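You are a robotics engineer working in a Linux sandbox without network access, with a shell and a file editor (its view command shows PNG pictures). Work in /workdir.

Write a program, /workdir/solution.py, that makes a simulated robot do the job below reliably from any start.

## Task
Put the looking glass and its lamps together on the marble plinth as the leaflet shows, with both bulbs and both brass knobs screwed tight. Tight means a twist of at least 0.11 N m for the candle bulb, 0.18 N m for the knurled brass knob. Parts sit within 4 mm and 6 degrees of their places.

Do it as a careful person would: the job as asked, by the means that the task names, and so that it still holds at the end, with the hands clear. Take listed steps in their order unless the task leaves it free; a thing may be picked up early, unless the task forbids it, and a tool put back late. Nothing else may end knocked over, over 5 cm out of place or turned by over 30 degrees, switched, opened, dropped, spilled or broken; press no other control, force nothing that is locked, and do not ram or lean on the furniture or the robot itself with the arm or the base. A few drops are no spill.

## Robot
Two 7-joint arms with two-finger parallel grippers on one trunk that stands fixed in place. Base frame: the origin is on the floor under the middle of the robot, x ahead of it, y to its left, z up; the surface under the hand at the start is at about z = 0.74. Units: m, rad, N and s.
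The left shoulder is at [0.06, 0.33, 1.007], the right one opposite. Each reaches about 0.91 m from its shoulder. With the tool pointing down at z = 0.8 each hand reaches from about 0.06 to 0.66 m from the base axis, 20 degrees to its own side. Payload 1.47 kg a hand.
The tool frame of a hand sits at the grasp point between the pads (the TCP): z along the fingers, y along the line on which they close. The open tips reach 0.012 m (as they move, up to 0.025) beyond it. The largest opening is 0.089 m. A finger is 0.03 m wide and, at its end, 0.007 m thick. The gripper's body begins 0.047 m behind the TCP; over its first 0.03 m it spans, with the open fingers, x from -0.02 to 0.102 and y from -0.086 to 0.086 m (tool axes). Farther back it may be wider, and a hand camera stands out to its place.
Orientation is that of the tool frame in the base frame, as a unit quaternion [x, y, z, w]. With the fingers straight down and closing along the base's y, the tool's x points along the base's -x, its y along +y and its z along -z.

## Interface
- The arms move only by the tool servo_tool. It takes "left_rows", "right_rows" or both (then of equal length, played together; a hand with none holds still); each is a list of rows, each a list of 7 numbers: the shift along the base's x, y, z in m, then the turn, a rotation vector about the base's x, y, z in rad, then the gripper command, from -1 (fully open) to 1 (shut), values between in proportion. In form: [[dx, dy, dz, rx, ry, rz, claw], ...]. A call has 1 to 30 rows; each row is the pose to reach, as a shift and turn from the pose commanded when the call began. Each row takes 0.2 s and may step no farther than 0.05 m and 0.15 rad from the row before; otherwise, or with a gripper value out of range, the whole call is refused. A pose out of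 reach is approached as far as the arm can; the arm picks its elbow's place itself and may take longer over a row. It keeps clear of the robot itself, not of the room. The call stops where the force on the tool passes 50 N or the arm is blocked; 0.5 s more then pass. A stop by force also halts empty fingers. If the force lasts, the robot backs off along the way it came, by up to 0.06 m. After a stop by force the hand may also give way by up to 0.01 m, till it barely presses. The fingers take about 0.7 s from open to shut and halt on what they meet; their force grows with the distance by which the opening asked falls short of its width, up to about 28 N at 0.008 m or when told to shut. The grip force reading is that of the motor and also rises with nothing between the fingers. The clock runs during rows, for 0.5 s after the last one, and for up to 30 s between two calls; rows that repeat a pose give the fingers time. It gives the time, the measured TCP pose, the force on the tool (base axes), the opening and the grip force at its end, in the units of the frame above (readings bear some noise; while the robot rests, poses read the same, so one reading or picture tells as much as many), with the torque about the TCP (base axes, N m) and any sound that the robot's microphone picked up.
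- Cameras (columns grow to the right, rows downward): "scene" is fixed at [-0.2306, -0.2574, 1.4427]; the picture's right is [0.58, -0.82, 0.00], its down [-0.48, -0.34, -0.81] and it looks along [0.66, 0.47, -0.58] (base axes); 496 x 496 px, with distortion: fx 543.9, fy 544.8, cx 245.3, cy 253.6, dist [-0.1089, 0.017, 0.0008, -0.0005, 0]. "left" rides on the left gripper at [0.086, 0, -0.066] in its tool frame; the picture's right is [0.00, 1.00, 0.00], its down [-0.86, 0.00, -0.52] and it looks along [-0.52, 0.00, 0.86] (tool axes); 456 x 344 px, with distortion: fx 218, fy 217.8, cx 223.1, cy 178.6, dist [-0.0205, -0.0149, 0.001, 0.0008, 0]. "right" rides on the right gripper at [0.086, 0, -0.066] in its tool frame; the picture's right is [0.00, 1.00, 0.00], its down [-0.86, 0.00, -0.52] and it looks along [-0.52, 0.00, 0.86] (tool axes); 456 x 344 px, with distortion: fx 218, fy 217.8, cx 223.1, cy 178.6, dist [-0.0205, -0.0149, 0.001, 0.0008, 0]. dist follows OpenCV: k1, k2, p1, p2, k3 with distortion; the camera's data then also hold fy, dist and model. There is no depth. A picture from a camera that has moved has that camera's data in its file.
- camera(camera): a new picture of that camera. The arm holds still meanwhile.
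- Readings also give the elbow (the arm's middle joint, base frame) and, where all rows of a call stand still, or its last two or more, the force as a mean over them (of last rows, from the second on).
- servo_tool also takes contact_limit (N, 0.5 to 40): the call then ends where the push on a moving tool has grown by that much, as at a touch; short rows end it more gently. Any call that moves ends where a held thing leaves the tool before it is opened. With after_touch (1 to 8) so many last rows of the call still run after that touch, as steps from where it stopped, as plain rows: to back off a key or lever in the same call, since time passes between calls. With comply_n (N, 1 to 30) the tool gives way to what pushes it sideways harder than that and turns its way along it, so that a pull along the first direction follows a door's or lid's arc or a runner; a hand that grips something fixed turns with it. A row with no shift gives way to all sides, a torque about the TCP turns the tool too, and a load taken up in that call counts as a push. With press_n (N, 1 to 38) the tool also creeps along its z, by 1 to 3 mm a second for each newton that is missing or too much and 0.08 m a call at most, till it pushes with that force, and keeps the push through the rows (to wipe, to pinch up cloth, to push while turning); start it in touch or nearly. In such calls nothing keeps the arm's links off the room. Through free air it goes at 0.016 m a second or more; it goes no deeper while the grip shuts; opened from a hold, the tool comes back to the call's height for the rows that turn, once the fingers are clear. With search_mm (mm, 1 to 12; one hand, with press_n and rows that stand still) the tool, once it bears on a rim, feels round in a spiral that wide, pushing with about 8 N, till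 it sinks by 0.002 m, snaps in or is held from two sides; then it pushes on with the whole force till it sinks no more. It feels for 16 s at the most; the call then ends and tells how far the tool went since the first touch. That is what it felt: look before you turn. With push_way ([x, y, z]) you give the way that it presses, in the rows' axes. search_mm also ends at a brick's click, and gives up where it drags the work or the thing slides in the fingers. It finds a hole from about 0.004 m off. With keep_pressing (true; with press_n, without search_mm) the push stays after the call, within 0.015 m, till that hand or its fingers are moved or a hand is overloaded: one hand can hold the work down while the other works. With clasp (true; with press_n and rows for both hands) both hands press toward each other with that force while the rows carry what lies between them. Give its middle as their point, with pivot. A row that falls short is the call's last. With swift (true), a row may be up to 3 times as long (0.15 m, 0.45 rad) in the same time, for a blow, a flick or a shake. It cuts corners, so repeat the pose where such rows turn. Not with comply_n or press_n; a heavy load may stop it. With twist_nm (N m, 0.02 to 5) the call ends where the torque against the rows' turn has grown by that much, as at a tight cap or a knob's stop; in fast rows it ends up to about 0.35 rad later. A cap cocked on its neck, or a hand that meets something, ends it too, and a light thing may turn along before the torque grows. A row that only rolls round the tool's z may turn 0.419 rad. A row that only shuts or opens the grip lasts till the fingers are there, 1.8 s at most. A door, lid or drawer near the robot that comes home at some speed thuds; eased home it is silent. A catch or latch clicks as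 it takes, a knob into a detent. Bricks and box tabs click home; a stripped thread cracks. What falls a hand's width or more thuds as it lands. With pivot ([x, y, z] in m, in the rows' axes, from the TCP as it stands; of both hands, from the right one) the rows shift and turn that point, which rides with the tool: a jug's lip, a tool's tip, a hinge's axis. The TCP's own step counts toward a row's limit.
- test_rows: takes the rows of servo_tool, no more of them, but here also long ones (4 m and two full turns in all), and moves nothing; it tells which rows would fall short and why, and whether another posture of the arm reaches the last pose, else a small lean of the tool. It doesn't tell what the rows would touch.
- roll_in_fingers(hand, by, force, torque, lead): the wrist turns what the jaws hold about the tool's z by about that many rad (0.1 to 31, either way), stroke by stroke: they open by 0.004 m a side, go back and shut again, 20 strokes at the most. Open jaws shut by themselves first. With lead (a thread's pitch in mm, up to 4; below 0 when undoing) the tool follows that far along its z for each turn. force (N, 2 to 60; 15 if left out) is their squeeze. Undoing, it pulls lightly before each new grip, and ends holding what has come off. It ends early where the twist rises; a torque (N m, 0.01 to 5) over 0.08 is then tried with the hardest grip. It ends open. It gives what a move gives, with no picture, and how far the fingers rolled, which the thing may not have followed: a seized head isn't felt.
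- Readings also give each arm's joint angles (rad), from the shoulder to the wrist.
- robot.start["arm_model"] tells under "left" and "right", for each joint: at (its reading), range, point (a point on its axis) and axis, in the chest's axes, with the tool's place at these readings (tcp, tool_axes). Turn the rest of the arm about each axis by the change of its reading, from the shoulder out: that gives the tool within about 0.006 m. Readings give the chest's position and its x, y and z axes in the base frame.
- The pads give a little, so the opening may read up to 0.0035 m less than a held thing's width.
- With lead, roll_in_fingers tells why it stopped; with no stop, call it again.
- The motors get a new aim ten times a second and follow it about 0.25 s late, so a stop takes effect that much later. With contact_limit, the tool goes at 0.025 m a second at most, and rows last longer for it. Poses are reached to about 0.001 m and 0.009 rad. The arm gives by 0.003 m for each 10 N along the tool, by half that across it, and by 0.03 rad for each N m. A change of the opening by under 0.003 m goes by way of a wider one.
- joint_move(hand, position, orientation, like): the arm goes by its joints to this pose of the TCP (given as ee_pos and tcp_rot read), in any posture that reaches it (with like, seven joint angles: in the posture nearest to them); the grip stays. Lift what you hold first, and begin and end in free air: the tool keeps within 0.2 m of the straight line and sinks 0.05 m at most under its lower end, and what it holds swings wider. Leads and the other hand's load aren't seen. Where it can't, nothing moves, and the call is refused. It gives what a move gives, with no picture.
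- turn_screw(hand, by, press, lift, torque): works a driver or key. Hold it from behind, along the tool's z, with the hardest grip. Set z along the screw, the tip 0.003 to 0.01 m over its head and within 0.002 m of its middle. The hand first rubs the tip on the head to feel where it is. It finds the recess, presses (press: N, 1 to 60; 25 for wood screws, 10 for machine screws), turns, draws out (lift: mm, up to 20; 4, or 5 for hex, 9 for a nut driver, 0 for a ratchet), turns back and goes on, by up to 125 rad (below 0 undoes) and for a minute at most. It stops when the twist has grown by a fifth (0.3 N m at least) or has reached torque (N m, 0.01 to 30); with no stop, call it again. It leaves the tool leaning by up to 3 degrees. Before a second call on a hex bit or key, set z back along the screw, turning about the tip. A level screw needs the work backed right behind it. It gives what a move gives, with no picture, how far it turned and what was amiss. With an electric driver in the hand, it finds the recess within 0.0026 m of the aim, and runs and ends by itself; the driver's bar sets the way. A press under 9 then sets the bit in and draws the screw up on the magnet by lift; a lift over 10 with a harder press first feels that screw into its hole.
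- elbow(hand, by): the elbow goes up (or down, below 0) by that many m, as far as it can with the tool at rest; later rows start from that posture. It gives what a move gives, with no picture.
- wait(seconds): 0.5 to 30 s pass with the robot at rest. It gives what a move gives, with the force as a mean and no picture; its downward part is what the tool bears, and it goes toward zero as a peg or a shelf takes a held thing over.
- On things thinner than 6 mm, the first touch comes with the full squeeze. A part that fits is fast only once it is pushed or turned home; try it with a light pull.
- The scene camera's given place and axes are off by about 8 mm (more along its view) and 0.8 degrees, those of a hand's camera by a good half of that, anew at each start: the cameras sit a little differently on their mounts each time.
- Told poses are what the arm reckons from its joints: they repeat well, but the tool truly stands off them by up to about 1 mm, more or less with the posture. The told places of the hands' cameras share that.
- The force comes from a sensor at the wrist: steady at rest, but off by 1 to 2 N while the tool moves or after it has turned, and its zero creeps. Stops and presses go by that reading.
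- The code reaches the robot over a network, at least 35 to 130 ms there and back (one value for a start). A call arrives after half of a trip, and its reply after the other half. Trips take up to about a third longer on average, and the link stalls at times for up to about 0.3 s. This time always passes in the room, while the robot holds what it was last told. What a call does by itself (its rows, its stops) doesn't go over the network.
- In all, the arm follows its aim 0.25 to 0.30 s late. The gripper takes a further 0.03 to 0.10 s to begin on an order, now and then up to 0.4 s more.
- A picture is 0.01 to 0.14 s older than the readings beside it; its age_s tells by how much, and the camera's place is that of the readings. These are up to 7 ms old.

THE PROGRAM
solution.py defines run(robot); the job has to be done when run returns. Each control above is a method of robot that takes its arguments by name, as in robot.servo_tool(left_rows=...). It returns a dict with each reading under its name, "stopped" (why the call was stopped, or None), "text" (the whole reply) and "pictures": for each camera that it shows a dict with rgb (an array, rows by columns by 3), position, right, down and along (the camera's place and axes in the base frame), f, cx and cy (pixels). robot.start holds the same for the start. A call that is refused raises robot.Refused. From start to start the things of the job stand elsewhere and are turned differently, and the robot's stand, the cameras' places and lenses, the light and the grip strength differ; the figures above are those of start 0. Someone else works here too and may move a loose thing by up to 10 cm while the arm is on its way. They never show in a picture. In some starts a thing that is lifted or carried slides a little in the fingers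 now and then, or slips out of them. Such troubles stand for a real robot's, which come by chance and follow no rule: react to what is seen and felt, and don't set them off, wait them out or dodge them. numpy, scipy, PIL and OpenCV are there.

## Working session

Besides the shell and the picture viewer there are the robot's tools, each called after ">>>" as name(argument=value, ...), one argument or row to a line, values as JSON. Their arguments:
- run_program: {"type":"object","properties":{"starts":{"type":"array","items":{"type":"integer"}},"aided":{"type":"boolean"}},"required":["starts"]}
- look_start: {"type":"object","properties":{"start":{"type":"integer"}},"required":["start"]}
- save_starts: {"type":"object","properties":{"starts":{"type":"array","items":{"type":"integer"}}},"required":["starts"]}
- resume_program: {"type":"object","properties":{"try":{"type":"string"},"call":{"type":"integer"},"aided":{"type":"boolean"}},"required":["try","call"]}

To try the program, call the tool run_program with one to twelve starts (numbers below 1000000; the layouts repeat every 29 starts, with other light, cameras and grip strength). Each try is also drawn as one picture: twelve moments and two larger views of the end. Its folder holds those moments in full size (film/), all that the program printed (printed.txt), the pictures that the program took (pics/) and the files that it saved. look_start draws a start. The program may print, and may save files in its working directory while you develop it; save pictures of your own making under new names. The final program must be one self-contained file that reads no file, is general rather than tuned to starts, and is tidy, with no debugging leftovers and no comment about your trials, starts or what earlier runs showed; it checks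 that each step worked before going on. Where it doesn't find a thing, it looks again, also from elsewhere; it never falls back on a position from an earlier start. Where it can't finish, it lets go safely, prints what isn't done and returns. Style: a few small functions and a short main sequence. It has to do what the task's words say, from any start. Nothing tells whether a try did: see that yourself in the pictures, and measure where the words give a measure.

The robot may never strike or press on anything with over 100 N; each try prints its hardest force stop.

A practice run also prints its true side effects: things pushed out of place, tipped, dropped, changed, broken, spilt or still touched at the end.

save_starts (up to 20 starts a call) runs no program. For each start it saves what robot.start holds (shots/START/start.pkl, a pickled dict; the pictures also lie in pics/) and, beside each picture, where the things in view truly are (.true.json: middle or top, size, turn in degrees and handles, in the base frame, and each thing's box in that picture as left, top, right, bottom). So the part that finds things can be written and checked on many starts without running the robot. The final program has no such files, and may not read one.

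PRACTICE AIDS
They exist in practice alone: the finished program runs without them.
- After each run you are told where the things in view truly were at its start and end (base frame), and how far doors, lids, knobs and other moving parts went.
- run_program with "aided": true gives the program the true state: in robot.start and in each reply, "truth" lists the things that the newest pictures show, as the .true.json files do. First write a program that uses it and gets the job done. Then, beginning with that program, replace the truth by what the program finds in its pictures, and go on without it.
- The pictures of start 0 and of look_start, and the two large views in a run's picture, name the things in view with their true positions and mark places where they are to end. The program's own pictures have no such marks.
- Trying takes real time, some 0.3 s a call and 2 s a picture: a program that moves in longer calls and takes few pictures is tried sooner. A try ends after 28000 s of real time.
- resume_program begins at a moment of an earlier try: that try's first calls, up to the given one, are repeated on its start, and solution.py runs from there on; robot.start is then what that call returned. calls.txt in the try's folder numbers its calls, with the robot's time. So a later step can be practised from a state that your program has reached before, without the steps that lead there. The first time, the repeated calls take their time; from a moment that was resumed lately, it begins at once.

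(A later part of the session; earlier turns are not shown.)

```bash
cd /workdir && cat src/a_base.py src/b_see.py src/c_find.py
```

```text
"""Puts the looking glass and its lamps together on the marble plinth, in the leaflet's order.

The hand cameras find the parts by colour and outline. A part that lies down, or that the left hand
cannot take from above, is first stood on a free spot; the left hand then fits it by feel.
Poses are 4x4 matrices in the base frame. A part's frame is at its foot, with z along its axis.
"""
import itertools
import re
from dataclasses import dataclass
from functools import cache, cached_property

import cv2
import numpy as np
from scipy import ndimage
from scipy.spatial import ConvexHull, KDTree
from scipy.spatial.transform import Rotation


class Trouble(Exception):
    """A step did not work."""


# ---------------------------------------------------------------- poses

def shift(x=0.0, y=0.0, z=0.0):
    pose = np.eye(4)
    pose[:3, 3] = x, y, z
    return pose


def twist(step):
    """The pose for a shift and a rotation vector."""
    pose = shift(*step[:3])
    pose[:3, :3] = cv2.Rodrigues(np.array(step[3:], float))[0]
    return pose


def turn(x=0.0, y=0.0, z=0.0):
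    return twist(np.r_[0, 0, 0, np.radians([x, y, z])])


def gap(start, end):
    """The shift and rotation vector from one pose to another."""
    return np.r_[end[:3, 3] - start[:3, 3], Rotation.from_matrix(end[:3, :3] @ start[:3, :3].T).as_rotvec()]


def moved(pose, step):
    return shift(*pose[:3, 3]) @ twist(step) @ shift(*-pose[:3, 3]) @ pose


def apply(pose, points):
    return points @ pose[:3, :3].T + pose[:3, 3]


def heading(vector):
    return np.degrees(np.arctan2(vector[1], vector[0]))


def lean(pose):
    return np.degrees(np.arccos(np.clip(pose[2, 2], -1, 1)))


inv, norm = np.linalg.inv, np.linalg.norm
DOWN = turn(x=180)


# ---------------------------------------------------------------- shapes

def box(x, y, z):
    """The corners of a box; each span is a half width or a (low, high) pair, in mm."""
    return np.array(list(itertools.product(*[(-s, s) if np.isscalar(s) else s for s in (x, y, z)]))) / 1000


def lathe(*rings, y=0):
    """Points on a round body, from (height, radius) pairs in mm."""
    angles = np.radians(np.arange(0, 360, 12))
    return np.array([(r * np.cos(a), y + r * np.sin(a), h) for h, r in rings for a in angles]) / 1000


def distance(faces, points):
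    """How far points are, at least, from a convex body; below 0 inside it."""
    return (points @ faces[:, :3].T + faces[:, 3]).max(-1)


def faces_of(piece):
    return np.unique(ConvexHull(np.r_[piece, piece - [0, 0, 1e-4]]).equations.round(5), axis=0)


GREEN, GREY, WHITE, CREAM, PINK, TAN, BRASS, WOOD, RUST = (1 << i for i in range(9))
TABLE, FELT, MARBLE = 0.740, 0.748, 0.778


@dataclass(eq=False)
class Kind:
    name: str
    colours: list       # of each piece; 0 where only its edges tell
    pieces: list        # convex, the main one first
    width: float = 0    # between the fingers
    hold: float = 0     # height of the TCP over the foot when it is held from above
    waist: float = 0    # height of the pads when it is held from the side

    @property
    def gape(self):
        return self.width + 0.022

    @property
    def points(self):
        return np.vstack(self.pieces)

    @cached_property
    def cloud(self):
        """Points all over its surface."""
        spans = [np.linspace(a, b, int((b - a) / 0.007) + 2) for a, b in zip(self.points.min(0), self.points.max(0))]
        points = np.array(list(itertools.product(*spans)))
        depth = -np.min([distance(faces_of(piece), points) for piece in self.pieces], 0)
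        return np.r_[points[abs(depth - 0.002) < 0.003], self.points[::3]]

    @cached_property
    def middle(self):
        """The middle of what has the main colour."""
        points = np.vstack(self.pieces[:self.colours.count(self.colours[0])])
        return (points.min(0) + points.max(0)) / 2


PLINTH = Kind("plinth", [WHITE] + [0, 0, 0] * 2, [box(45, 170, 0)] + [piece for s in (1, -1) for piece in (
    box(10.4, (75 * s - 10.4, 75 * s + 10.4), 0), lathe((0, 31), (3, 31), y=135 * s),
    lathe((10, 11.8), (30, 11.8), y=135 * s))])
SOCKETS = Kind("sockets", [BRASS, BRASS], [lathe((34, 31), (42, 31), y=y) for y in (135, -135)])
BULB = Kind("bulb", [CREAM | WHITE, 0], [
    lathe((18.5, 7.8), (25, 11.1), (35, 14.7), (45, 16.9), (52, 17.3), (62, 16.6), (68, 15.3), (75, 12.9), (85, 8.3), (92, 2.4)),
    lathe((0, 3.5), (3, 6.3), (18.5, 6.7))], 0.035, 0.063, 0.052)
SHADE = Kind("shade", [PINK], [lathe((0, 27), (115, 27))], 0.054, 0.105, 0.065)
POST = Kind("post", [WOOD, BRASS | TAN], [box(10, 10, (0, 174)), lathe((174, 3), (200, 3))], 0.020, 0.168, 0.090)
PANE = Kind("pane", [0, 0], [box(69, 3.2, (150, 150)), box(69, 3, (0, 150))], 0.006, 0.140)
STAND = Kind("stand", [TAN | BRASS], [box(45, 18, (0, 24))])
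RAIL = Kind("rail", [WOOD], [box(90, 12, (0, 16))], 0.024, 0.027)
KNOB = Kind("knob", [BRASS, BRASS], [lathe((12, 10), (14.5, 13), (23, 13), (27.5, 7), (29.3, 1)),
                                     lathe((0, 8.2), (12, 8.2))], 0.026, 0.035, 0.020)
ROUND = BULB, SHADE, KNOB


def hand_pieces(opening):
    """The fingers, knuckles, body and camera of a hand, in its tool frame."""
    half = opening * 500
    tip = 25 - 13 * (half / 44.5) ** 3
    finger = np.r_[box(15, (half, half + 7), (tip, tip)), box(15, (half, half + 14), (tip - 46, tip - 8))]
    knuckle = np.r_[box(15, (half, half + 20), (tip - 42, tip - 42)), box(20, (0, half + 45), (-80, -47))]
    return [finger, finger * [1, -1, 1], knuckle, knuckle * [1, -1, 1],
            box(40, 55, (-280, -80)), box((-70, -40), 20, (-150, -100)), box((40, 105), 20, (-100, -47))]


# ---------------------------------------------------------------- seeing

# Colours with their log(red / green) and log(blue / green), against white.
COLOURS, TINTS = map(np.array, zip(
    (GREEN, (-0.175, -0.03)), (GREY, (-0.05, 0.06)), (WHITE, (0, 0)), (CREAM, (0, -0.06)), (CREAM, (0.02, -0.12)),
    (PINK, (0.06, 0.02)), (PINK, (0.16, -0.02)), (TAN, (0.12, -0.22)), (TAN, (0.19, -0.33)), (BRASS, (0.04, -0.25)),
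    (BRASS, (0.12, -0.45)), (BRASS, (0.2, -0.8)), (WOOD, (0.26, -0.16)), (WOOD, (0.37, -0.36)),
    (RUST, (0.56, -0.36))))


def nearest_tint(tints):
    return (tints @ TINTS.T - (TINTS ** 2).sum(1) / 2).argmax(-1)


def white_point(tints):
    """A camera's colour cast: roughly from the felt, then from felt, table and marble together."""
    white = np.median(tints[tints[:, 0] < np.percentile(tints[:, 0], 12)], 0) - TINTS[0]
    for _ in range(6):
        index = nearest_tint(tints - white)
        white = np.mean([np.median(tints[index == i], 0) - TINTS[i] for i in range(3) if (index == i).any()], 0)
    return white


class View:
    """A picture of a hand camera, with the colour of each pixel (0 where empty fingers hide it)."""

    def __init__(self, arm, picture):
        self.arm, self.tool = arm, arm.pose
        self.lens = np.array([picture["f"], picture["fy"]]), np.array([picture["cx"], picture["cy"]]), picture["dist"]
        rgb = picture["rgb"].astype(np.float32)
        self.image = np.sqrt(cv2.GaussianBlur(rgb, (0, 0), 0.6))
        logs = np.log(cv2.GaussianBlur(rgb, (0, 0), 1) + 4)
        tints = logs[..., ::2] - logs[..., 1:2]
        if arm.white is None:
            arm.white = white_point(tints[logs[..., 1] > 3.6])
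        self.colours = COLOURS[nearest_tint(tints - arm.white)].astype(np.uint16)
        for piece in [] if arm.load else hand_pieces(arm.opening)[:4]:
            hull = cv2.convexHull(self.project(apply(self.tool, piece)).astype(np.int32))
            cv2.polylines(cv2.fillConvexPoly(self.colours, hull, 0), [hull], True, 0, 5)
        self.colours[[0, -1]] = self.colours[:, [0, -1]] = 0

    @property
    def pose(self):
        return self.tool @ self.arm.mount

    def project(self, points):
        focal, centre, (k1, k2, p1, p2, _) = self.lens
        local = apply(inv(self.pose), points)
        x, y = local[:, :2].T / np.maximum(local[:, 2], 0.005)
        r = np.minimum(x * x + y * y, 2.6)
        bend = 1 + k1 * r + k2 * r * r + np.clip(2 * p1 * y + 2 * p2 * x, -0.1, 0.1)
        return np.c_[x * bend + p2 * r, y * bend + p1 * r] * focal + centre

    def colours_at(self, pixels):
        at = np.clip(pixels + 0.5, 0, np.array(self.colours.shape[::-1]) - 1).astype(int)
        return self.colours[at[..., 1], at[..., 0]]


def outline(view, kind, pose):
    """Points along a thing's outline in a view: their places, pixels, outward normals and pieces."""
    found = []
    for i, piece in enumerate(kind.pieces):
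        corners = apply(pose, piece)
        pixels = view.project(corners)
        ring = cv2.convexHull(pixels.astype(np.float32), returnPoints=False)[:, 0]
        ring = np.r_[ring, ring[0]]
        sides = np.diff(pixels[ring], axis=0)
        ends = np.r_[0, np.cumsum(norm(sides, axis=1))]
        at = np.linspace(0, ends[-1], int(np.clip(ends[-1] / 2, 8, 150)) + 2)[1:-1]
        along = sides[np.searchsorted(ends, at) - 1]
        found.append((np.stack([np.interp(at, ends, c) for c in corners[ring].T], 1),
                      along[:, ::-1] * [1, -1] / (norm(along, axis=1)[:, None] + 1e-9), np.full(len(at), i)))
    points, normals, pieces = map(np.concatenate, zip(*found))
    pixels, main = view.project(points), pieces == 0
    keep = main | (kind is PLINTH) | ((pixels @ normals[main].T - (pixels * normals)[main].sum(1)).max(1) > 1)
    return points[keep], pixels[keep], normals[keep], pieces[keep]


def edges(view, kind, pose, reach):
    """Looks across the outline for the edge: places, pixels per metre of shift, misses in pixels, weights."""
    points, pixels, normals, pieces = outline(view, kind, pose)
    steps = np.arange(-reach - 2, reach + 2.1, 0.5)
    across = (pixels[:, None] + normals[:, None] * steps[:, None]).astype(np.float32)
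    colours, wanted = view.colours_at(across), np.array(kind.colours)[pieces, None]
    own = colours & wanted > 0
    slope = norm(np.gradient(cv2.remap(view.image, across, None, cv2.INTER_CUBIC), axis=1), axis=2)
    peak = (slope >= np.roll(slope, 1, 1)) & (slope >= np.roll(slope, -1, 1))
    suits = np.where(wanted > 0, (0.2 + own[:, :-8]) * (1.3 - own[:, 8:]), 1)
    merit = (slope * peak * np.exp(-(steps / reach) ** 2))[:, 4:-4] * suits
    best = merit.argmax(1) + 4
    before, top, after = (slope[np.arange(len(best)), best + i] for i in (-1, 0, 1))
    misses = steps[best] + np.clip((after - before) / (8 * top - 4 * before - 4 * after + 1e-6), -0.25, 0.25)
    rates = np.stack([((view.project(points + d) - pixels) * normals).sum(1) * 1e4 for d in np.eye(3) / 1e4], 1)
    return points, rates, misses, np.clip(merit.max(1) / 0.4, 0.01, 1) * (colours > 0).all(1)


def solve(rows, misses, weights, scale, damping):
    """Least squares that gives little weight to outliers."""
    step = np.zeros(rows.shape[1])
    for spread in (3 * scale, 2 * scale, scale, scale):
        weighted = rows.T * (weights / (1 + ((rows @ step - misses) / spread) ** 2))
        step = np.linalg.solve(weighted @ rows + np.diag(damping), weighted @ misses)
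    return step


DAMPING = np.array([3e4, 3e4, 3e4, 30, 30, 30])
SLIDE, FREE = [0, 1, 5], [0, 1, 2, 3, 4, 5]


def fit(views, kind, pose, axes, reaches=(8, 6, 4, 3, 2, 2), offset=shift()):
    """Moves a pose along some of its six axes until the outline of a thing, offset from it, lies on the edges."""
    for reach in reaches:
        points, rates, misses, weights = map(np.concatenate, zip(*[edges(v, kind, pose @ offset, reach) for v in views]))
        rates = rates @ pose[:3, :3]
        rows = np.c_[rates, np.cross(apply(inv(pose), points), rates)]
        pose = pose @ twist(solve(rows[:, axes], misses, weights, reach / 4, DAMPING[axes]) @ np.eye(6)[axes])
    return pose


def calibrate(views, plinth):
    """Fits the plinth's pose and the way the camera sits on the hand to views of one hand."""
    for reach in (12, 10, 8, 6, 4, 3, 2, 2, 2):
        found = []
        for view in views:
            points, rates, misses, weights = edges(view, PLINTH, plinth, reach)
            own, camera = (np.c_[rates @ p[:3, :3], np.cross(points - p[:3, 3], rates) @ p[:3, :3]] for p in (plinth, view.pose))
            found.append((np.c_[own[:, SLIDE], -camera], misses, weights))
        step = solve(*map(np.concatenate, zip(*found)), reach / 4, DAMPING[SLIDE + FREE])
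        plinth = plinth @ twist([*step[:2], 0, 0, 0, step[2]])
        views[0].arm.mount = views[0].arm.mount @ twist(step[3:])
    return plinth


def likeness(views, kind, pose):
    """From 0 to 1: how much of the outline lies on an edge, with each piece's colour inside it and not outside."""
    sharp, bounded, pieces = [], [], []
    for view in views:
        _, rates, misses, weights = edges(view, kind, pose, 4)
        _, pixels, normals, piece = outline(view, kind, pose)
        slack = 0.7 + norm(rates, axis=1) / 2000
        inner, outer = (view.colours_at(pixels + normals * k * slack[:, None]) & np.array(kind.colours)[piece] > 0 for k in (-1.7, 3.5))
        seen = weights > 0
        sharp += list((np.minimum(2 * weights, 1) * np.exp(-(misses / slack) ** 2))[seen])
        bounded += list((inner & ~outer | (kind is PANE))[seen])
        pieces += list(piece[seen])
    shares = (np.bincount(pieces + [9], bounded + [0]) + 0.6) / (np.bincount(pieces + [9]) + 2)
    return sum(sharp) / (len(sharp) + 5) * min(1, 0.3 + shares[0]) * (min(1, shares[1] / 0.3) if kind is POST else 1)


# ---------------------------------------------------------------- finding

CELL = 0.006


@dataclass(eq=False)
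class Part:
    kind: Kind
    pose: np.ndarray
    score: float = 1

    @property
    def place(self):
        return apply(self.pose, self.kind.middle)[:2]

    @property
    def cloud(self):
        return apply(self.pose, self.kind.cloud)


def votes(views, low, high):
    """A grid of cells over the table between two corners, and the colour that each view shows at each."""
    grid = np.moveaxis(np.mgrid[low[0]:high[0]:CELL, low[1]:high[1]:CELL, 0.754:1.02:0.008], 0, -1)
    return grid, np.array([v.colours_at(v.project(grid.reshape(-1, 3))).reshape(grid.shape[:3]) for v in views])


def share(seen, colour):
    """From 0 to 1 for each cell: how well the views agree that it has this colour."""
    return np.clip((seen & colour > 0).sum(0) / np.maximum((seen > 0).sum(0), 2.4) * 2.5 - 1.1, 0, 1)


def find_felt(grid, seen):
    """The side faces of the felt board."""
    green = ndimage.binary_closing(ndimage.binary_opening(share(seen, GREEN)[..., 0] > 0.5), iterations=5)
    patches = ndimage.label(green)[0]
    cells = grid[patches == np.bincount(patches[green]).argmax(), 0, :2]
    middle, (depth, width), yaw = cv2.minAreaRect(np.float32(cells))
    return faces_of(apply(shift(*middle) @ turn(z=yaw), box(500 * depth + 14, 500 * width + 14, 9000)))


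def over_floor(felt, points):
    """The height of the lowest point over the felt or the table."""
    return (points[:, 2] - np.interp(distance(felt, points), [-0.005, 0.005], [FELT, TABLE])).min()


def rests(kind, yaws):
    """The ways in which a thing may stand or lie, its middle over the origin."""
    ways = [turn(z=yaw) for yaw in ([0] if kind in ROUND else yaws)]
    if kind.waist:
        ways += [turn(z=yaw) @ turn(y=90) for yaw in yaws]
    if kind is KNOB:
        ways.append(DOWN)
    floor = (TABLE + FELT) / 2
    return [shift(*-apply(way, kind.middle)[:2], floor - apply(way, kind.points)[:, 2].min()) @ way for way in ways]


def blobs(grid, seen, kind):
    """Yields, best first, the places and yaws at which a patch of the thing's colour has its footprint."""
    best, yaws = np.zeros((2, *grid.shape[:2]))
    own = ndimage.white_tophat(share(seen, kind.colours[0]), (14, 14, 1))
    for yaw in range(0, 180, 9):
        for rest in rests(kind, [yaw]):
            body = apply(rest, kind.pieces[0])
            levels = abs(grid[0, 0, :, 2] - body[:, 2].mean()) < 0.005 + np.ptp(body[:, 2]) / 4
            inside = np.zeros((71, 71))
            for piece in kind.pieces[:kind.colours.count(kind.colours[0])]:
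                cv2.fillConvexPoly(inside, cv2.convexHull((apply(rest, piece)[:, :2] / CELL + 35.5).astype(np.int32)), 1)
            around = cv2.dilate(inside, np.ones((7, 7))) - cv2.dilate(inside, np.ones((3, 3)))
            match = cv2.filter2D(own[..., levels].mean(2), -1, (inside / inside.sum() - around / around.sum()).T)
            yaws[match > best] = yaw
            best = np.maximum(best, match)
    while best.max() > 0.2:
        at = np.unravel_index(best.argmax(), best.shape)
        yield grid[at][0, :2], yaws[at]
        best[norm(grid[..., 0, :2] - grid[at][0, :2], axis=2) < 0.035] = 0


def settle(views, felt, kind, pose):
    """Fits a part freely; if it is then nearly upright on the floor, it stands there truly upright."""
    pose = fit(views, kind, pose, FREE, (6, 4, 3, 2))
    height = over_floor(felt, pose[None, :3, 3])
    if lean(pose) < (25 if kind in (KNOB, RAIL) else 6) and abs(height) < 0.006:
        floor = min((TABLE, FELT), key=lambda z: abs(pose[2, 3] - 0.7 * height - z))
        pose = fit(views, kind, shift(*apply(pose, kind.middle)[:2], floor) @ turn(z=heading(pose[:, 0])), SLIDE, (4, 3, 2, 2))
    return Part(kind, pose, likeness(views, kind, pose) / (1 + (over_floor(felt, apply(pose, kind.points)) / 0.012) ** 2))


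def best_part(views, felt, kind, place, yaw, guesses=()):
    """The likeliest way in which a thing may stand or lie near a place."""
    yaws = yaw + (np.array([-9, 0, 9]) if kind is PANE else np.arange(0, 360, {KNOB: 60, BULB: 90, POST: 180}.get(kind, 360)))
    point = np.array([[*place, MARBLE]])
    views = sorted(views, key=lambda v: norm(v.pose[:3, 3] - point) + (v.colours_at(v.project(point))[0] == 0))[:6]
    poses = [fit(views, kind, shift(*place) @ rest, [0, 1, 2, 5], (10, 7, 5)) for rest in rests(kind, yaws)]
    return max((settle(views, felt, kind, pose) for pose in [*guesses, *poses]), key=lambda p: p.score + 0.05 * (lean(p.pose) < 1))


def find_parts(views, felt, grid, seen, kinds, expected, fixed):
    """The parts of these kinds that the views show on a grid, likeliest first and each clear of all others."""
    parts, found = [settle(views, felt, part.kind, part.pose) for part in expected], []
    for kind in kinds:
        seeds = itertools.islice(blobs(grid, seen, STAND if kind is PANE else kind), 8)
        parts += [best_part(views, felt, kind, *seed) for seed in seeds]
    for part in sorted(parts, key=lambda p: -p.score * (2 if p.kind is POST else 1)):
        if part.score > 0.3 and all(norm(other.cloud[:, :2] - part.place, axis=1).min() > 0.007 for other in fixed + found):
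            found.append(part)
    return found


def face_groove(views, post):
    """Turns an upright post's frame so that its groove, the darkest of four notches in its top, is toward -y."""
    def brightness(pose):
        notch = apply(pose, box(2, (-8.5, -7), (174, 174)))
        return sum(cv2.remap(v.image, np.float32([v.project(notch)]), None, cv2.INTER_LINEAR).mean() for v in views)
    return min((post @ turn(z=yaw) for yaw in range(0, 360, 90)), key=brightness)
```

```bash
cd /workdir && cat src/d_arm.py src/e_bench.py
```

```text
# ---------------------------------------------------------------- arms

FULL_OPENING, TRAVEL_HEIGHT = 0.0889, 1.05


class Arm:
    """One arm with its gripper and camera. `aim` is the pose last commanded, `load` the part held, in the tool frame."""

    def __init__(self, robot, side):
        self.robot, self.side, self.reply = robot, side, robot.start
        model, chest = robot.start["arm_model"][side], np.array(robot.start["chest axes"])
        self.zero, self.limits = np.array(model["at"]), np.array(model["range"]) + [0.06, -0.06]
        self.axes, self.pivots = model["axis"] @ chest, model["point"] @ chest + robot.start["chest position"]
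        self.axes /= norm(self.axes, axis=1)[:, None]
        self.shoulder, self.outward = self.pivots[0], np.sign(self.pivots[0, 1])
        self.home = self.aim = self.pose
        self.mount = shift(0.0863, 0, -0.066) @ turn(y=-31.13) @ turn(z=90)
        self.claw, self.load, self.white = -1.0, None, None

    @property
    def pose(self):
        return twist([*self.reply[self.side + "_ee_pos"], *Rotation.from_quat(self.reply[self.side + "_tcp_rot"]).as_rotvec()])

    @property
    def opening(self):
        return self.reply[self.side + "_gripper_width"]

    @property
    def joints(self):
        return np.array(self.reply[self.side + "_joint angles"])

    def forward(self, joints):
        """The tool's pose and the joints' axes and pivots at these angles."""
        link, axes, pivots = shift(), [], []
        for axis, pivot, angle in zip(self.axes, self.pivots, joints - self.zero):
            axes.append(link[:3, :3] @ axis)
            pivots.append(apply(link, pivot))
            link = link @ twist([*pivot, *axis * angle]) @ shift(*-pivot)
        return link @ self.home, np.array(axes), np.array(pivots)

    def inverse(self, pose, joints, locked):
        """Joint angles for a pose, from a guess and with one joint locked; None if the arm would be fully stretched."""
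        for _ in range(30):
            tool, axes, pivots = self.forward(joints)
            miss = gap(tool, pose) * [1, 1, 1, 0.3, 0.3, 0.3]
            if norm(miss) < 3e-4:
                span = norm(pivots[3] - pivots[0]) + norm(pivots[5] - pivots[3])
                return joints if 0.17 < norm(pivots[5] - pivots[0]) < span - 0.008 and abs(joints[6]) < self.limits[6, 1] else None
            rates = np.c_[np.cross(axes, tool[:3, 3] - pivots), 0.3 * axes]
            rates[locked] = 0
            step = rates @ np.linalg.solve(rates.T @ rates + 1e-4 * np.eye(6), miss)
            joints = joints + step / max(1, abs(step[:6]).max() / 0.4)
            joints = np.r_[np.clip(joints[:6], *self.limits[:6].T), (joints[6] + np.pi) % (2 * np.pi) - np.pi]

    def posture(self, pose):
        """Joint angles for a pose with the elbow up and, if it can be helped, not out to the side; or None."""
        wrist = apply(pose, np.array([0, 0, -0.25])) - self.shoulder
        if norm(wrist) > 0.73 or wrist[0] < 0.13 or norm(wrist[:2]) < 0.23 or wrist[1] * self.outward > 0.31:
            return None
        guess = np.array([-np.radians(heading(wrist)), 0, 0, 1.9, 0, 1.2, 0])
        guess[6] = gap(self.forward(guess)[0], pose)[5]
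        joints = self.inverse(pose, guess, 2)
        if joints is not None and joints[0] * joints[1] * self.outward < 0:
            tucked = self.inverse(pose, joints[[2, 1, 0, 3, 4, 5, 6]], 0)
            return joints if tucked is None or abs(tucked[2]) > 1.2 else tucked
        return joints

    def call(self, control, **arguments):
        """Runs a control and gives why it stopped, if it did."""
        try:
            self.reply = getattr(self.robot, control)(**arguments)
        except self.robot.Refused as refusal:
            raise Trouble(f"{control} was refused: {refusal}") from None
        if self.load and self.opening < self.load.kind.width / 2:
            lost, self.load, self.aim = self.load, None, self.pose
            raise Trouble(f"the {lost.kind.name} slipped out of the fingers")
        return self.reply["stopped"]

    def glide(self, *poses, step=0.025, touch=None):
        """Moves straight through poses; with `touch`, only until the push grows by that many N. Tells if it did."""
        way = [self.aim]
        for pose in poses:
            start, whole = way[-1], gap(way[-1], pose)
            count = int(np.ceil(max(norm(whole[:3]), norm(whole[3:]) / 4) / step - 1e-3))
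            way += [moved(start, whole * (i + 1) / count) for i in range(count)]
        for first in range(0, len(way) - 1, 30):
            rows = [[*gap(self.aim, pose).tolist(), self.claw] for pose in way[first + 1:first + 31]]
            stopped = self.call("servo_tool", **{self.side + "_rows": rows}, **{"contact_limit": touch} if touch else {})
            if not stopped:
                self.aim = way[first + len(rows)]
            elif "row's line" in stopped:
                start, end = way[first + int(re.search(r"row (\d+)", stopped)[1]) - 1:][:2]
                row = gap(start, end)
                along = gap(start, self.pose)[:3] @ row[:3] / (row[:3] @ row[:3] + 1e-12)
                self.aim = moved(start, np.r_[row[:3] * along, row[3:] * np.clip(along, 0, 1)])
                return True
            else:
                self.aim = self.pose
                raise Trouble(stopped)
        return False

    def jump(self, pose, joints):
        """Goes to a pose by the joints."""
        stopped = self.call("joint_move", hand=self.side, position=pose[:3, 3].tolist(), like=joints.tolist(),
                            orientation=Rotation.from_matrix(pose[:3, :3]).as_quat().tolist())
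        self.aim = self.pose if stopped else pose
        if stopped:
            raise Trouble(stopped)

    def within_reach(self, pose):
        """This pose, drawn toward the middle of the arm's range as far as need be; None if that is too far."""
        out = (pose[:3, 3] - self.shoulder) * [1, 1, 0]
        for pull in np.arange(0, 0.25, 0.015) * np.sign(0.5 - norm(out)) / norm(out):
            if self.posture(shift(*out * pull) @ pose) is not None:
                return shift(*out * pull) @ pose

    def climb(self, pose, height):
        """Poses from this one up to a height."""
        way = [pose]
        while way[-1][2, 3] < height - 0.001:
            way.append(self.within_reach(shift(z=min(0.05, height - way[-1][2, 3])) @ way[-1]))
            if way[-1] is None:
                raise Trouble("the way up is out of reach")
        return way

    def reaches(self, pose):
        """Whether the hand can come straight down to a pose, and keeps away from the other arm there."""
        if pose[1, 3] * self.outward < -0.22 or self.posture(pose) is None:
            return False
        top = self.within_reach(shift(z=1.12 - pose[2, 3]) @ pose)
        postures = [self.posture(p) for p in (pose, shift(z=0.05) @ pose, top) if p is not None]
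        return sum(joints is not None for joints in postures) == 3 and abs(np.array(postures)[:, 6]).max() < 2.95

    def travel(self, pose, height=TRAVEL_HEIGHT):
        """Goes up to a height, across, and down to a pose."""
        self.glide(*self.climb(self.aim, height))
        *way, top = self.climb(pose, height)
        joints = self.posture(top)
        if joints is None:
            raise Trouble("a pose is out of reach")
        halfway = (joints + self.joints) / 2
        via = self.forward(halfway)[0]
        if via[2, 3] < height - 0.015:
            self.jump(self.climb(via, height)[-1], halfway)
        self.jump(top, joints)
        self.glide(*way[::-1])

    def park(self):
        rest = shift(0.45, 0.5 * self.outward, TRAVEL_HEIGHT + 0.03) @ DOWN
        if norm(gap(self.aim, rest)) > 0.01:
            self.travel(rest)

    def grip(self, opening):
        before, self.claw = self.claw, max(1 - 2 * opening / FULL_OPENING, -1.0)
        if self.claw != before:
            self.call("servo_tool", **{self.side + "_rows": [[0.0] * 6 + [self.claw]]})

    def look(self):
        self.call("wait", seconds=0.5)
        return View(self, self.robot.camera(camera=self.side)["pictures"][self.side])

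    def bring(self, *poses, **how):
        """Glides so that the part held goes through these poses."""
        return self.glide(*[pose @ inv(self.load.pose) for pose in poses], **how)

    def let_go(self):
        kind, self.load = self.load.kind, None
        self.grip(kind.width + 0.005)
        self.grip(kind.gape)


# ---------------------------------------------------------------- the bench

# Where the hands look from, as (x, y, tilt); the first view of each sets its camera's white.
OUTLOOKS = {"left": [(0.42, 0.1, 15), (0.6, 0.14, 25), (0.6, 0.32, 25), (0.6, 0.5, 25), (0.42, 0.52, 15), (0.42, 0.3, 15)],
            "right": [(0.42, 0.03, 15), (0.42, -0.15, 15), (0.42, -0.33, 15), (0.6, -0.32, 25), (0.6, -0.16, 25), (0.6, 0, 25)]}
TABLE_CORNERS = (0.15, -0.5), (0.9, 0.7)


class Bench:
    """What is known of the table: the parts still loose, those fitted, the felt, and other things as `clutter`."""

    def __init__(self, robot):
        self.arms = self.fitter, self.helper = Arm(robot, "left"), Arm(robot, "right")
        self.wanted = [BULB, BULB, SHADE, SHADE, POST, POST, PANE, RAIL, KNOB, KNOB]
        self.loose, self.fitted, self.shunned = [], [], []
        self.plinth = self.felt = self.clutter = None
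        self.surveys = 0

    def use(self, arm):
        """Parks the other arm."""
        self.arms[arm is self.fitter].park()
        return arm

    def views_of_table(self, arm):
        """Views from the outlooks, which shift a little from one survey to the next."""
        self.use(arm).grip(FULL_OPENING)
        aside, views = 0.03 * np.sin(2 * self.surveys), []
        for x, y, tilt in OUTLOOKS[arm.side]:
            arm.travel(shift(x + aside, y + aside, 1.06) @ turn(z=500 * aside) @ turn(y=-tilt) @ DOWN)
            views.append(arm.look())
        return views

    def views_around(self, arm, place, height=TRAVEL_HEIGHT, out=0.0):
        """Views of a place from four sides."""
        yaws = heading(place - arm.shoulder[:2]) + np.array([-135, -45, 45, 135])
        views = []
        for yaw in yaws[::-1] if arm.joints[6] > 0 else yaws:
            pose = self.use(arm).within_reach(shift(*place, height) @ turn(z=yaw) @ shift(out) @ DOWN)
            if pose is not None:
                arm.travel(pose, height if views else TRAVEL_HEIGHT)
                arm.grip(FULL_OPENING)
                views.append(arm.look())
        return views

    def close_views(self, arm, place, out):
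        """Views around a place from as low as the things near it allow."""
        near = [p[norm(p[:, :2] - place, axis=1) < out + r, 2] for p, r in ((self.solids(pedestals=False), 0.2), (self.clutter, 0.12))]
        return self.views_around(arm, place, min(np.concatenate(near).max(initial=0.865) + 0.035, TRAVEL_HEIGHT), out)

    def find_plinth(self):
        """Finds the plinth by its two brass discs, and gives the views that show it."""
        for self.surveys in range(3):
            views, mount = self.views_of_table(self.fitter), self.fitter.mount
            for place, yaw in itertools.islice(blobs(*votes(views, *TABLE_CORNERS), SOCKETS), 2):
                around = self.views_around(self.fitter, place)
                pose = fit(around, PLINTH, shift(*place, MARBLE) @ turn(z=(yaw + 90) % 180 - 90), SLIDE, (16, 12, 12, 10))
                self.plinth = calibrate(views + around, pose)
                if likeness(around, PLINTH, self.plinth) > 0.55:
                    return views + around
                self.fitter.mount = mount
        raise Trouble("the plinth was not found")

    def explore(self):
        """Finds the plinth and the parts, and calibrates both cameras on the plinth."""
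        left = self.find_plinth()
        aside, *ends = apply(self.plinth, np.array([[-0.03, -0.12, 0], [0, -0.1, 0], [0, 0.1, 0]]))[:, :2]
        right = self.views_of_table(self.helper) + self.views_around(self.helper, aside)
        calibrate(right, self.plinth)
        self.fitted = [Part(PLINTH, self.plinth)]
        self.survey(left + right)
        close = [view for end in ends for view in self.close_views(self.fitter, end, 0)]
        self.plinth = calibrate(left + close, self.plinth)

    def survey(self, views=None):
        """Looks over the whole table."""
        self.surveys += 1
        views = views or self.views_of_table(self.helper) + self.views_of_table(self.fitter)
        grid, seen = votes(views, *TABLE_CORNERS)
        if self.felt is None:
            self.felt = find_felt(grid, seen)
            filled = np.cumprod(share(seen, WHITE | CREAM | PINK | TAN | BRASS | WOOD) > 0.9, axis=2)
            filled = ndimage.binary_opening(filled, np.ones((3, 3, 1)))[::2, ::2]
            self.clutter = grid[::2, ::2][filled & ~ndimage.binary_erosion(filled, border_value=1)]
        self.notice(views, grid, seen, self.loose)

    def scan(self, place):
        """Looks closely around a place."""
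        arm = min(self.arms, key=lambda a: norm(place - a.shoulder[:2]) - 0.1 * (a is self.fitter))
        views = self.close_views(arm, place, 0.05)
        self.notice(views, *votes(views, place - 0.22, place + 0.22), [p for p in self.loose if norm(p.place - place) < 0.12], place)
        return views

    def notice(self, views, grid, seen, expected, place=None):
        """Replaces the parts expected by those that the views show, near a place if one is given."""
        others = [part for part in self.loose if part not in expected]
        found = find_parts(views, self.felt, grid, seen, dict.fromkeys(self.wanted), expected, self.fitted + others)
        found = sorted(others + [p for p in found if place is None or norm(p.place - place) < 0.15], key=lambda p: -p.score)
        self.loose = [p for kind in dict.fromkeys(self.wanted) for p in [p for p in found if p.kind is kind][:self.wanted.count(kind)]]
        known = np.vstack([part.cloud for part in self.fitted + self.loose if part.kind is not PANE])
        self.clutter = self.clutter[KDTree(known[:, :2]).query(self.clutter[:, :2])[0] > 0.02]

    def locate(self, kind, near):
        """A loose part of this kind, near a place if possible, with fresh views of it."""
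        for attempt in range(5):
            if attempt % 2 and sum(part.kind is kind for part in self.loose) < self.wanted.count(kind):
                self.survey()
            for part in sorted((p for p in self.loose if p.kind is kind), key=lambda p: norm(p.place - near))[:1]:
                views = self.scan(part.place)
                for found in self.loose:
                    if found.kind is kind and norm(found.place - part.place) < 0.025:
                        return found, views
        raise Trouble(f"no {kind.name} was found")

    def solids(self, but=None, pedestals=True):
        """Points on the known parts and on the arms' pedestals."""
        columns = [arm.shoulder + lathe(*[(z, 75) for z in range(-260, 200, 25)]) for arm in self.arms if pedestals]
        return np.vstack(columns + [part.cloud for part in self.fitted + self.loose if part is not but])

    def crowding(self, tool, opening, solids):
        """A cost that grows as a hand at this pose comes near the solids or, less steeply, the clutter."""
        def room(points):
            local = apply(inv(tool), points)
            local = local[(abs(local - [0.02, 0, -0.13]) < [0.14, 0.14, 0.21]).all(1)]
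            return min(distance(faces, local).min(initial=0.06) for faces in hand_faces(opening))
        return 10 * np.exp(-room(solids) / 0.006) + 3 * np.exp(-room(self.clutter) / 0.02)

    def free_spots(self, solids):
        """Places on the felt with room around them and away from the plinth, each with a cost."""
        places = np.mgrid[0.25:0.8:0.01, -0.2:0.7:0.01, FELT:1].reshape(3, -1).T
        from_plinth = norm(np.maximum(abs(apply(inv(self.plinth), places)) - [0, 0.15, 1], 0), axis=1)
        reach = norm((places - self.fitter.shoulder)[:, :2], axis=1)
        places = places[(distance(self.felt, places) < -0.042) & (from_plinth > 0.135) & (0.28 < reach) & (reach < 0.66)]
        room = KDTree(np.r_[solids, self.clutter][:, :2]).query(places[:, :2])[0]
        while room.max(initial=0) > 0.04:
            spot = places[room.argmax()]
            yield 3 * np.exp((0.04 - room.max()) / 0.02), spot
            room[norm(places - spot, axis=1) < 0.045] = 0

    def carry(self, arm, pose):
        """Takes the part held over everything else to a pose."""
        hang = norm(arm.load.cloud, axis=1).max() if arm.load.kind is not RAIL else 0
        arm.travel(pose @ inv(arm.load.pose), max(TRAVEL_HEIGHT, *[p.cloud[:, 2].max() + 0.03 + hang for p in self.fitted + self.loose]))
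        check_hold(arm)


@cache
def hand_faces(opening):
    return [faces_of(piece) for piece in hand_pieces(opening)]


# ---------------------------------------------------------------- planning

def grasps(felt, part):
    """Yields ways to take a part, as (its pose, the tool's pose); like ends and sides count as other poses."""
    kind, pose = part.kind, part.pose
    if lean(pose) < 12:
        for yaw in range(0, 360, 15 if kind in ROUND else 90 if kind is POST else 180):
            turned = (shift(*pose[:3, 3]) if kind in ROUND else pose) @ turn(z=yaw)
            yield pose if kind is POST else turned, turned @ shift(z=kind.hold) @ DOWN
    elif kind.waist:
        for end in [pose] + [pose @ shift(z=0.115) @ DOWN] * (kind is SHADE):
            yaws = range(0, 360, 30) if lean(end) > 160 else [heading(end[:, 2])]
            for yaw, tilt, side in itertools.product(yaws, range(-30, 31, 15), (0, 180)):
                waist = shift(*apply(end, np.array([0, 0, kind.waist]))) @ turn(z=yaw)
                tool = waist @ turn(y=tilt) @ turn(z=side) @ DOWN @ shift(z=-0.012)
                lift = max(0, 0.003 - over_floor(felt, apply(tool, np.vstack(hand_pieces(kind.width)))))
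                yield waist @ turn(y=180 if lean(end) > 160 else lean(end)) @ shift(z=-kind.waist), shift(z=lift) @ tool


def set_downs(kind, pose, held, spots):
    """Yields (cost, pose) for setting a part down: upright, or nearer to it where the hand cannot lean so far."""
    hand = np.vstack(hand_pieces(kind.gape)[2:])
    for tilt in [0] if lean(pose) < 12 else [0, 72, 92] if kind is KNOB else [0, 90]:
        rest = shift(z=-apply(turn(y=tilt), kind.points)[:, 2].min()) @ turn(y=tilt)
        if apply(rest @ inv(held), hand)[:, 2].min() > 0.008:
            slant = lean(rest @ inv(held) @ DOWN)
            for (cost, spot), yaw in itertools.product(spots, range(0, 360, 15)):
                yield cost + tilt / 18 + (slant / 60) ** 2, shift(*spot) @ turn(z=yaw) @ rest


def plan(bench, part, goal):
    """The least cramped move, to the goal or else to a free spot: arm, grasp, the part's new pose, and if it is the goal."""
    kind, solids, costs, moves = part.kind, bench.solids(but=part), {}, []
    spots, obstacles = list(bench.free_spots(solids)), KDTree(np.r_[solids, bench.clutter][:, :2])

    def cost(tool):
        key = (tool.round(4) + 0).tobytes()
        if key not in costs:
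            costs[key] = bench.crowding(tool, kind.gape, solids) + sum(3 * np.exp(-10 * norm(tool - t) ** 2) for t in bench.shunned)
        return costs[key]

    upright = lean(part.pose) < 12
    for pose, grasp in grasps(bench.felt, part):
        held = inv(grasp) @ pose
        targets = [(4 + extra, target, False) for extra, target in set_downs(kind, pose, held, spots)]
        if upright and goal is not None:
            targets += [(0, goal @ turn(z=yaw), True) for yaw in range(0, 360, 15 if kind in ROUND else 360 if kind is POST else 180)]
        for extra, target, final in targets:
            tool = target @ inv(held)
            for arm in [bench.fitter] if final else [bench.helper] if upright and goal is not None else bench.arms:
                moves.append((extra + cost(grasp) + cost(tool) + 0.5 * (arm is bench.helper) - 0.1 * tool[0, 0], arm, grasp, tool, target, final))
    reaches = cache(lambda arm, key: arm.reaches(np.frombuffer(key).reshape(4, 4)))
    for total, arm, grasp, tool, target, final in sorted(moves, key=lambda move: move[0]):
        if total < 45 and all(reaches(arm, (p.round(6) + 0).tobytes()) for p in (grasp, tool)):
            if final or obstacles.query(apply(target, kind.cloud)[:, :2])[0].min() > 0.012:
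                return arm, grasp, target, final
    raise Trouble(f"there is no way to take the {kind.name}")
```

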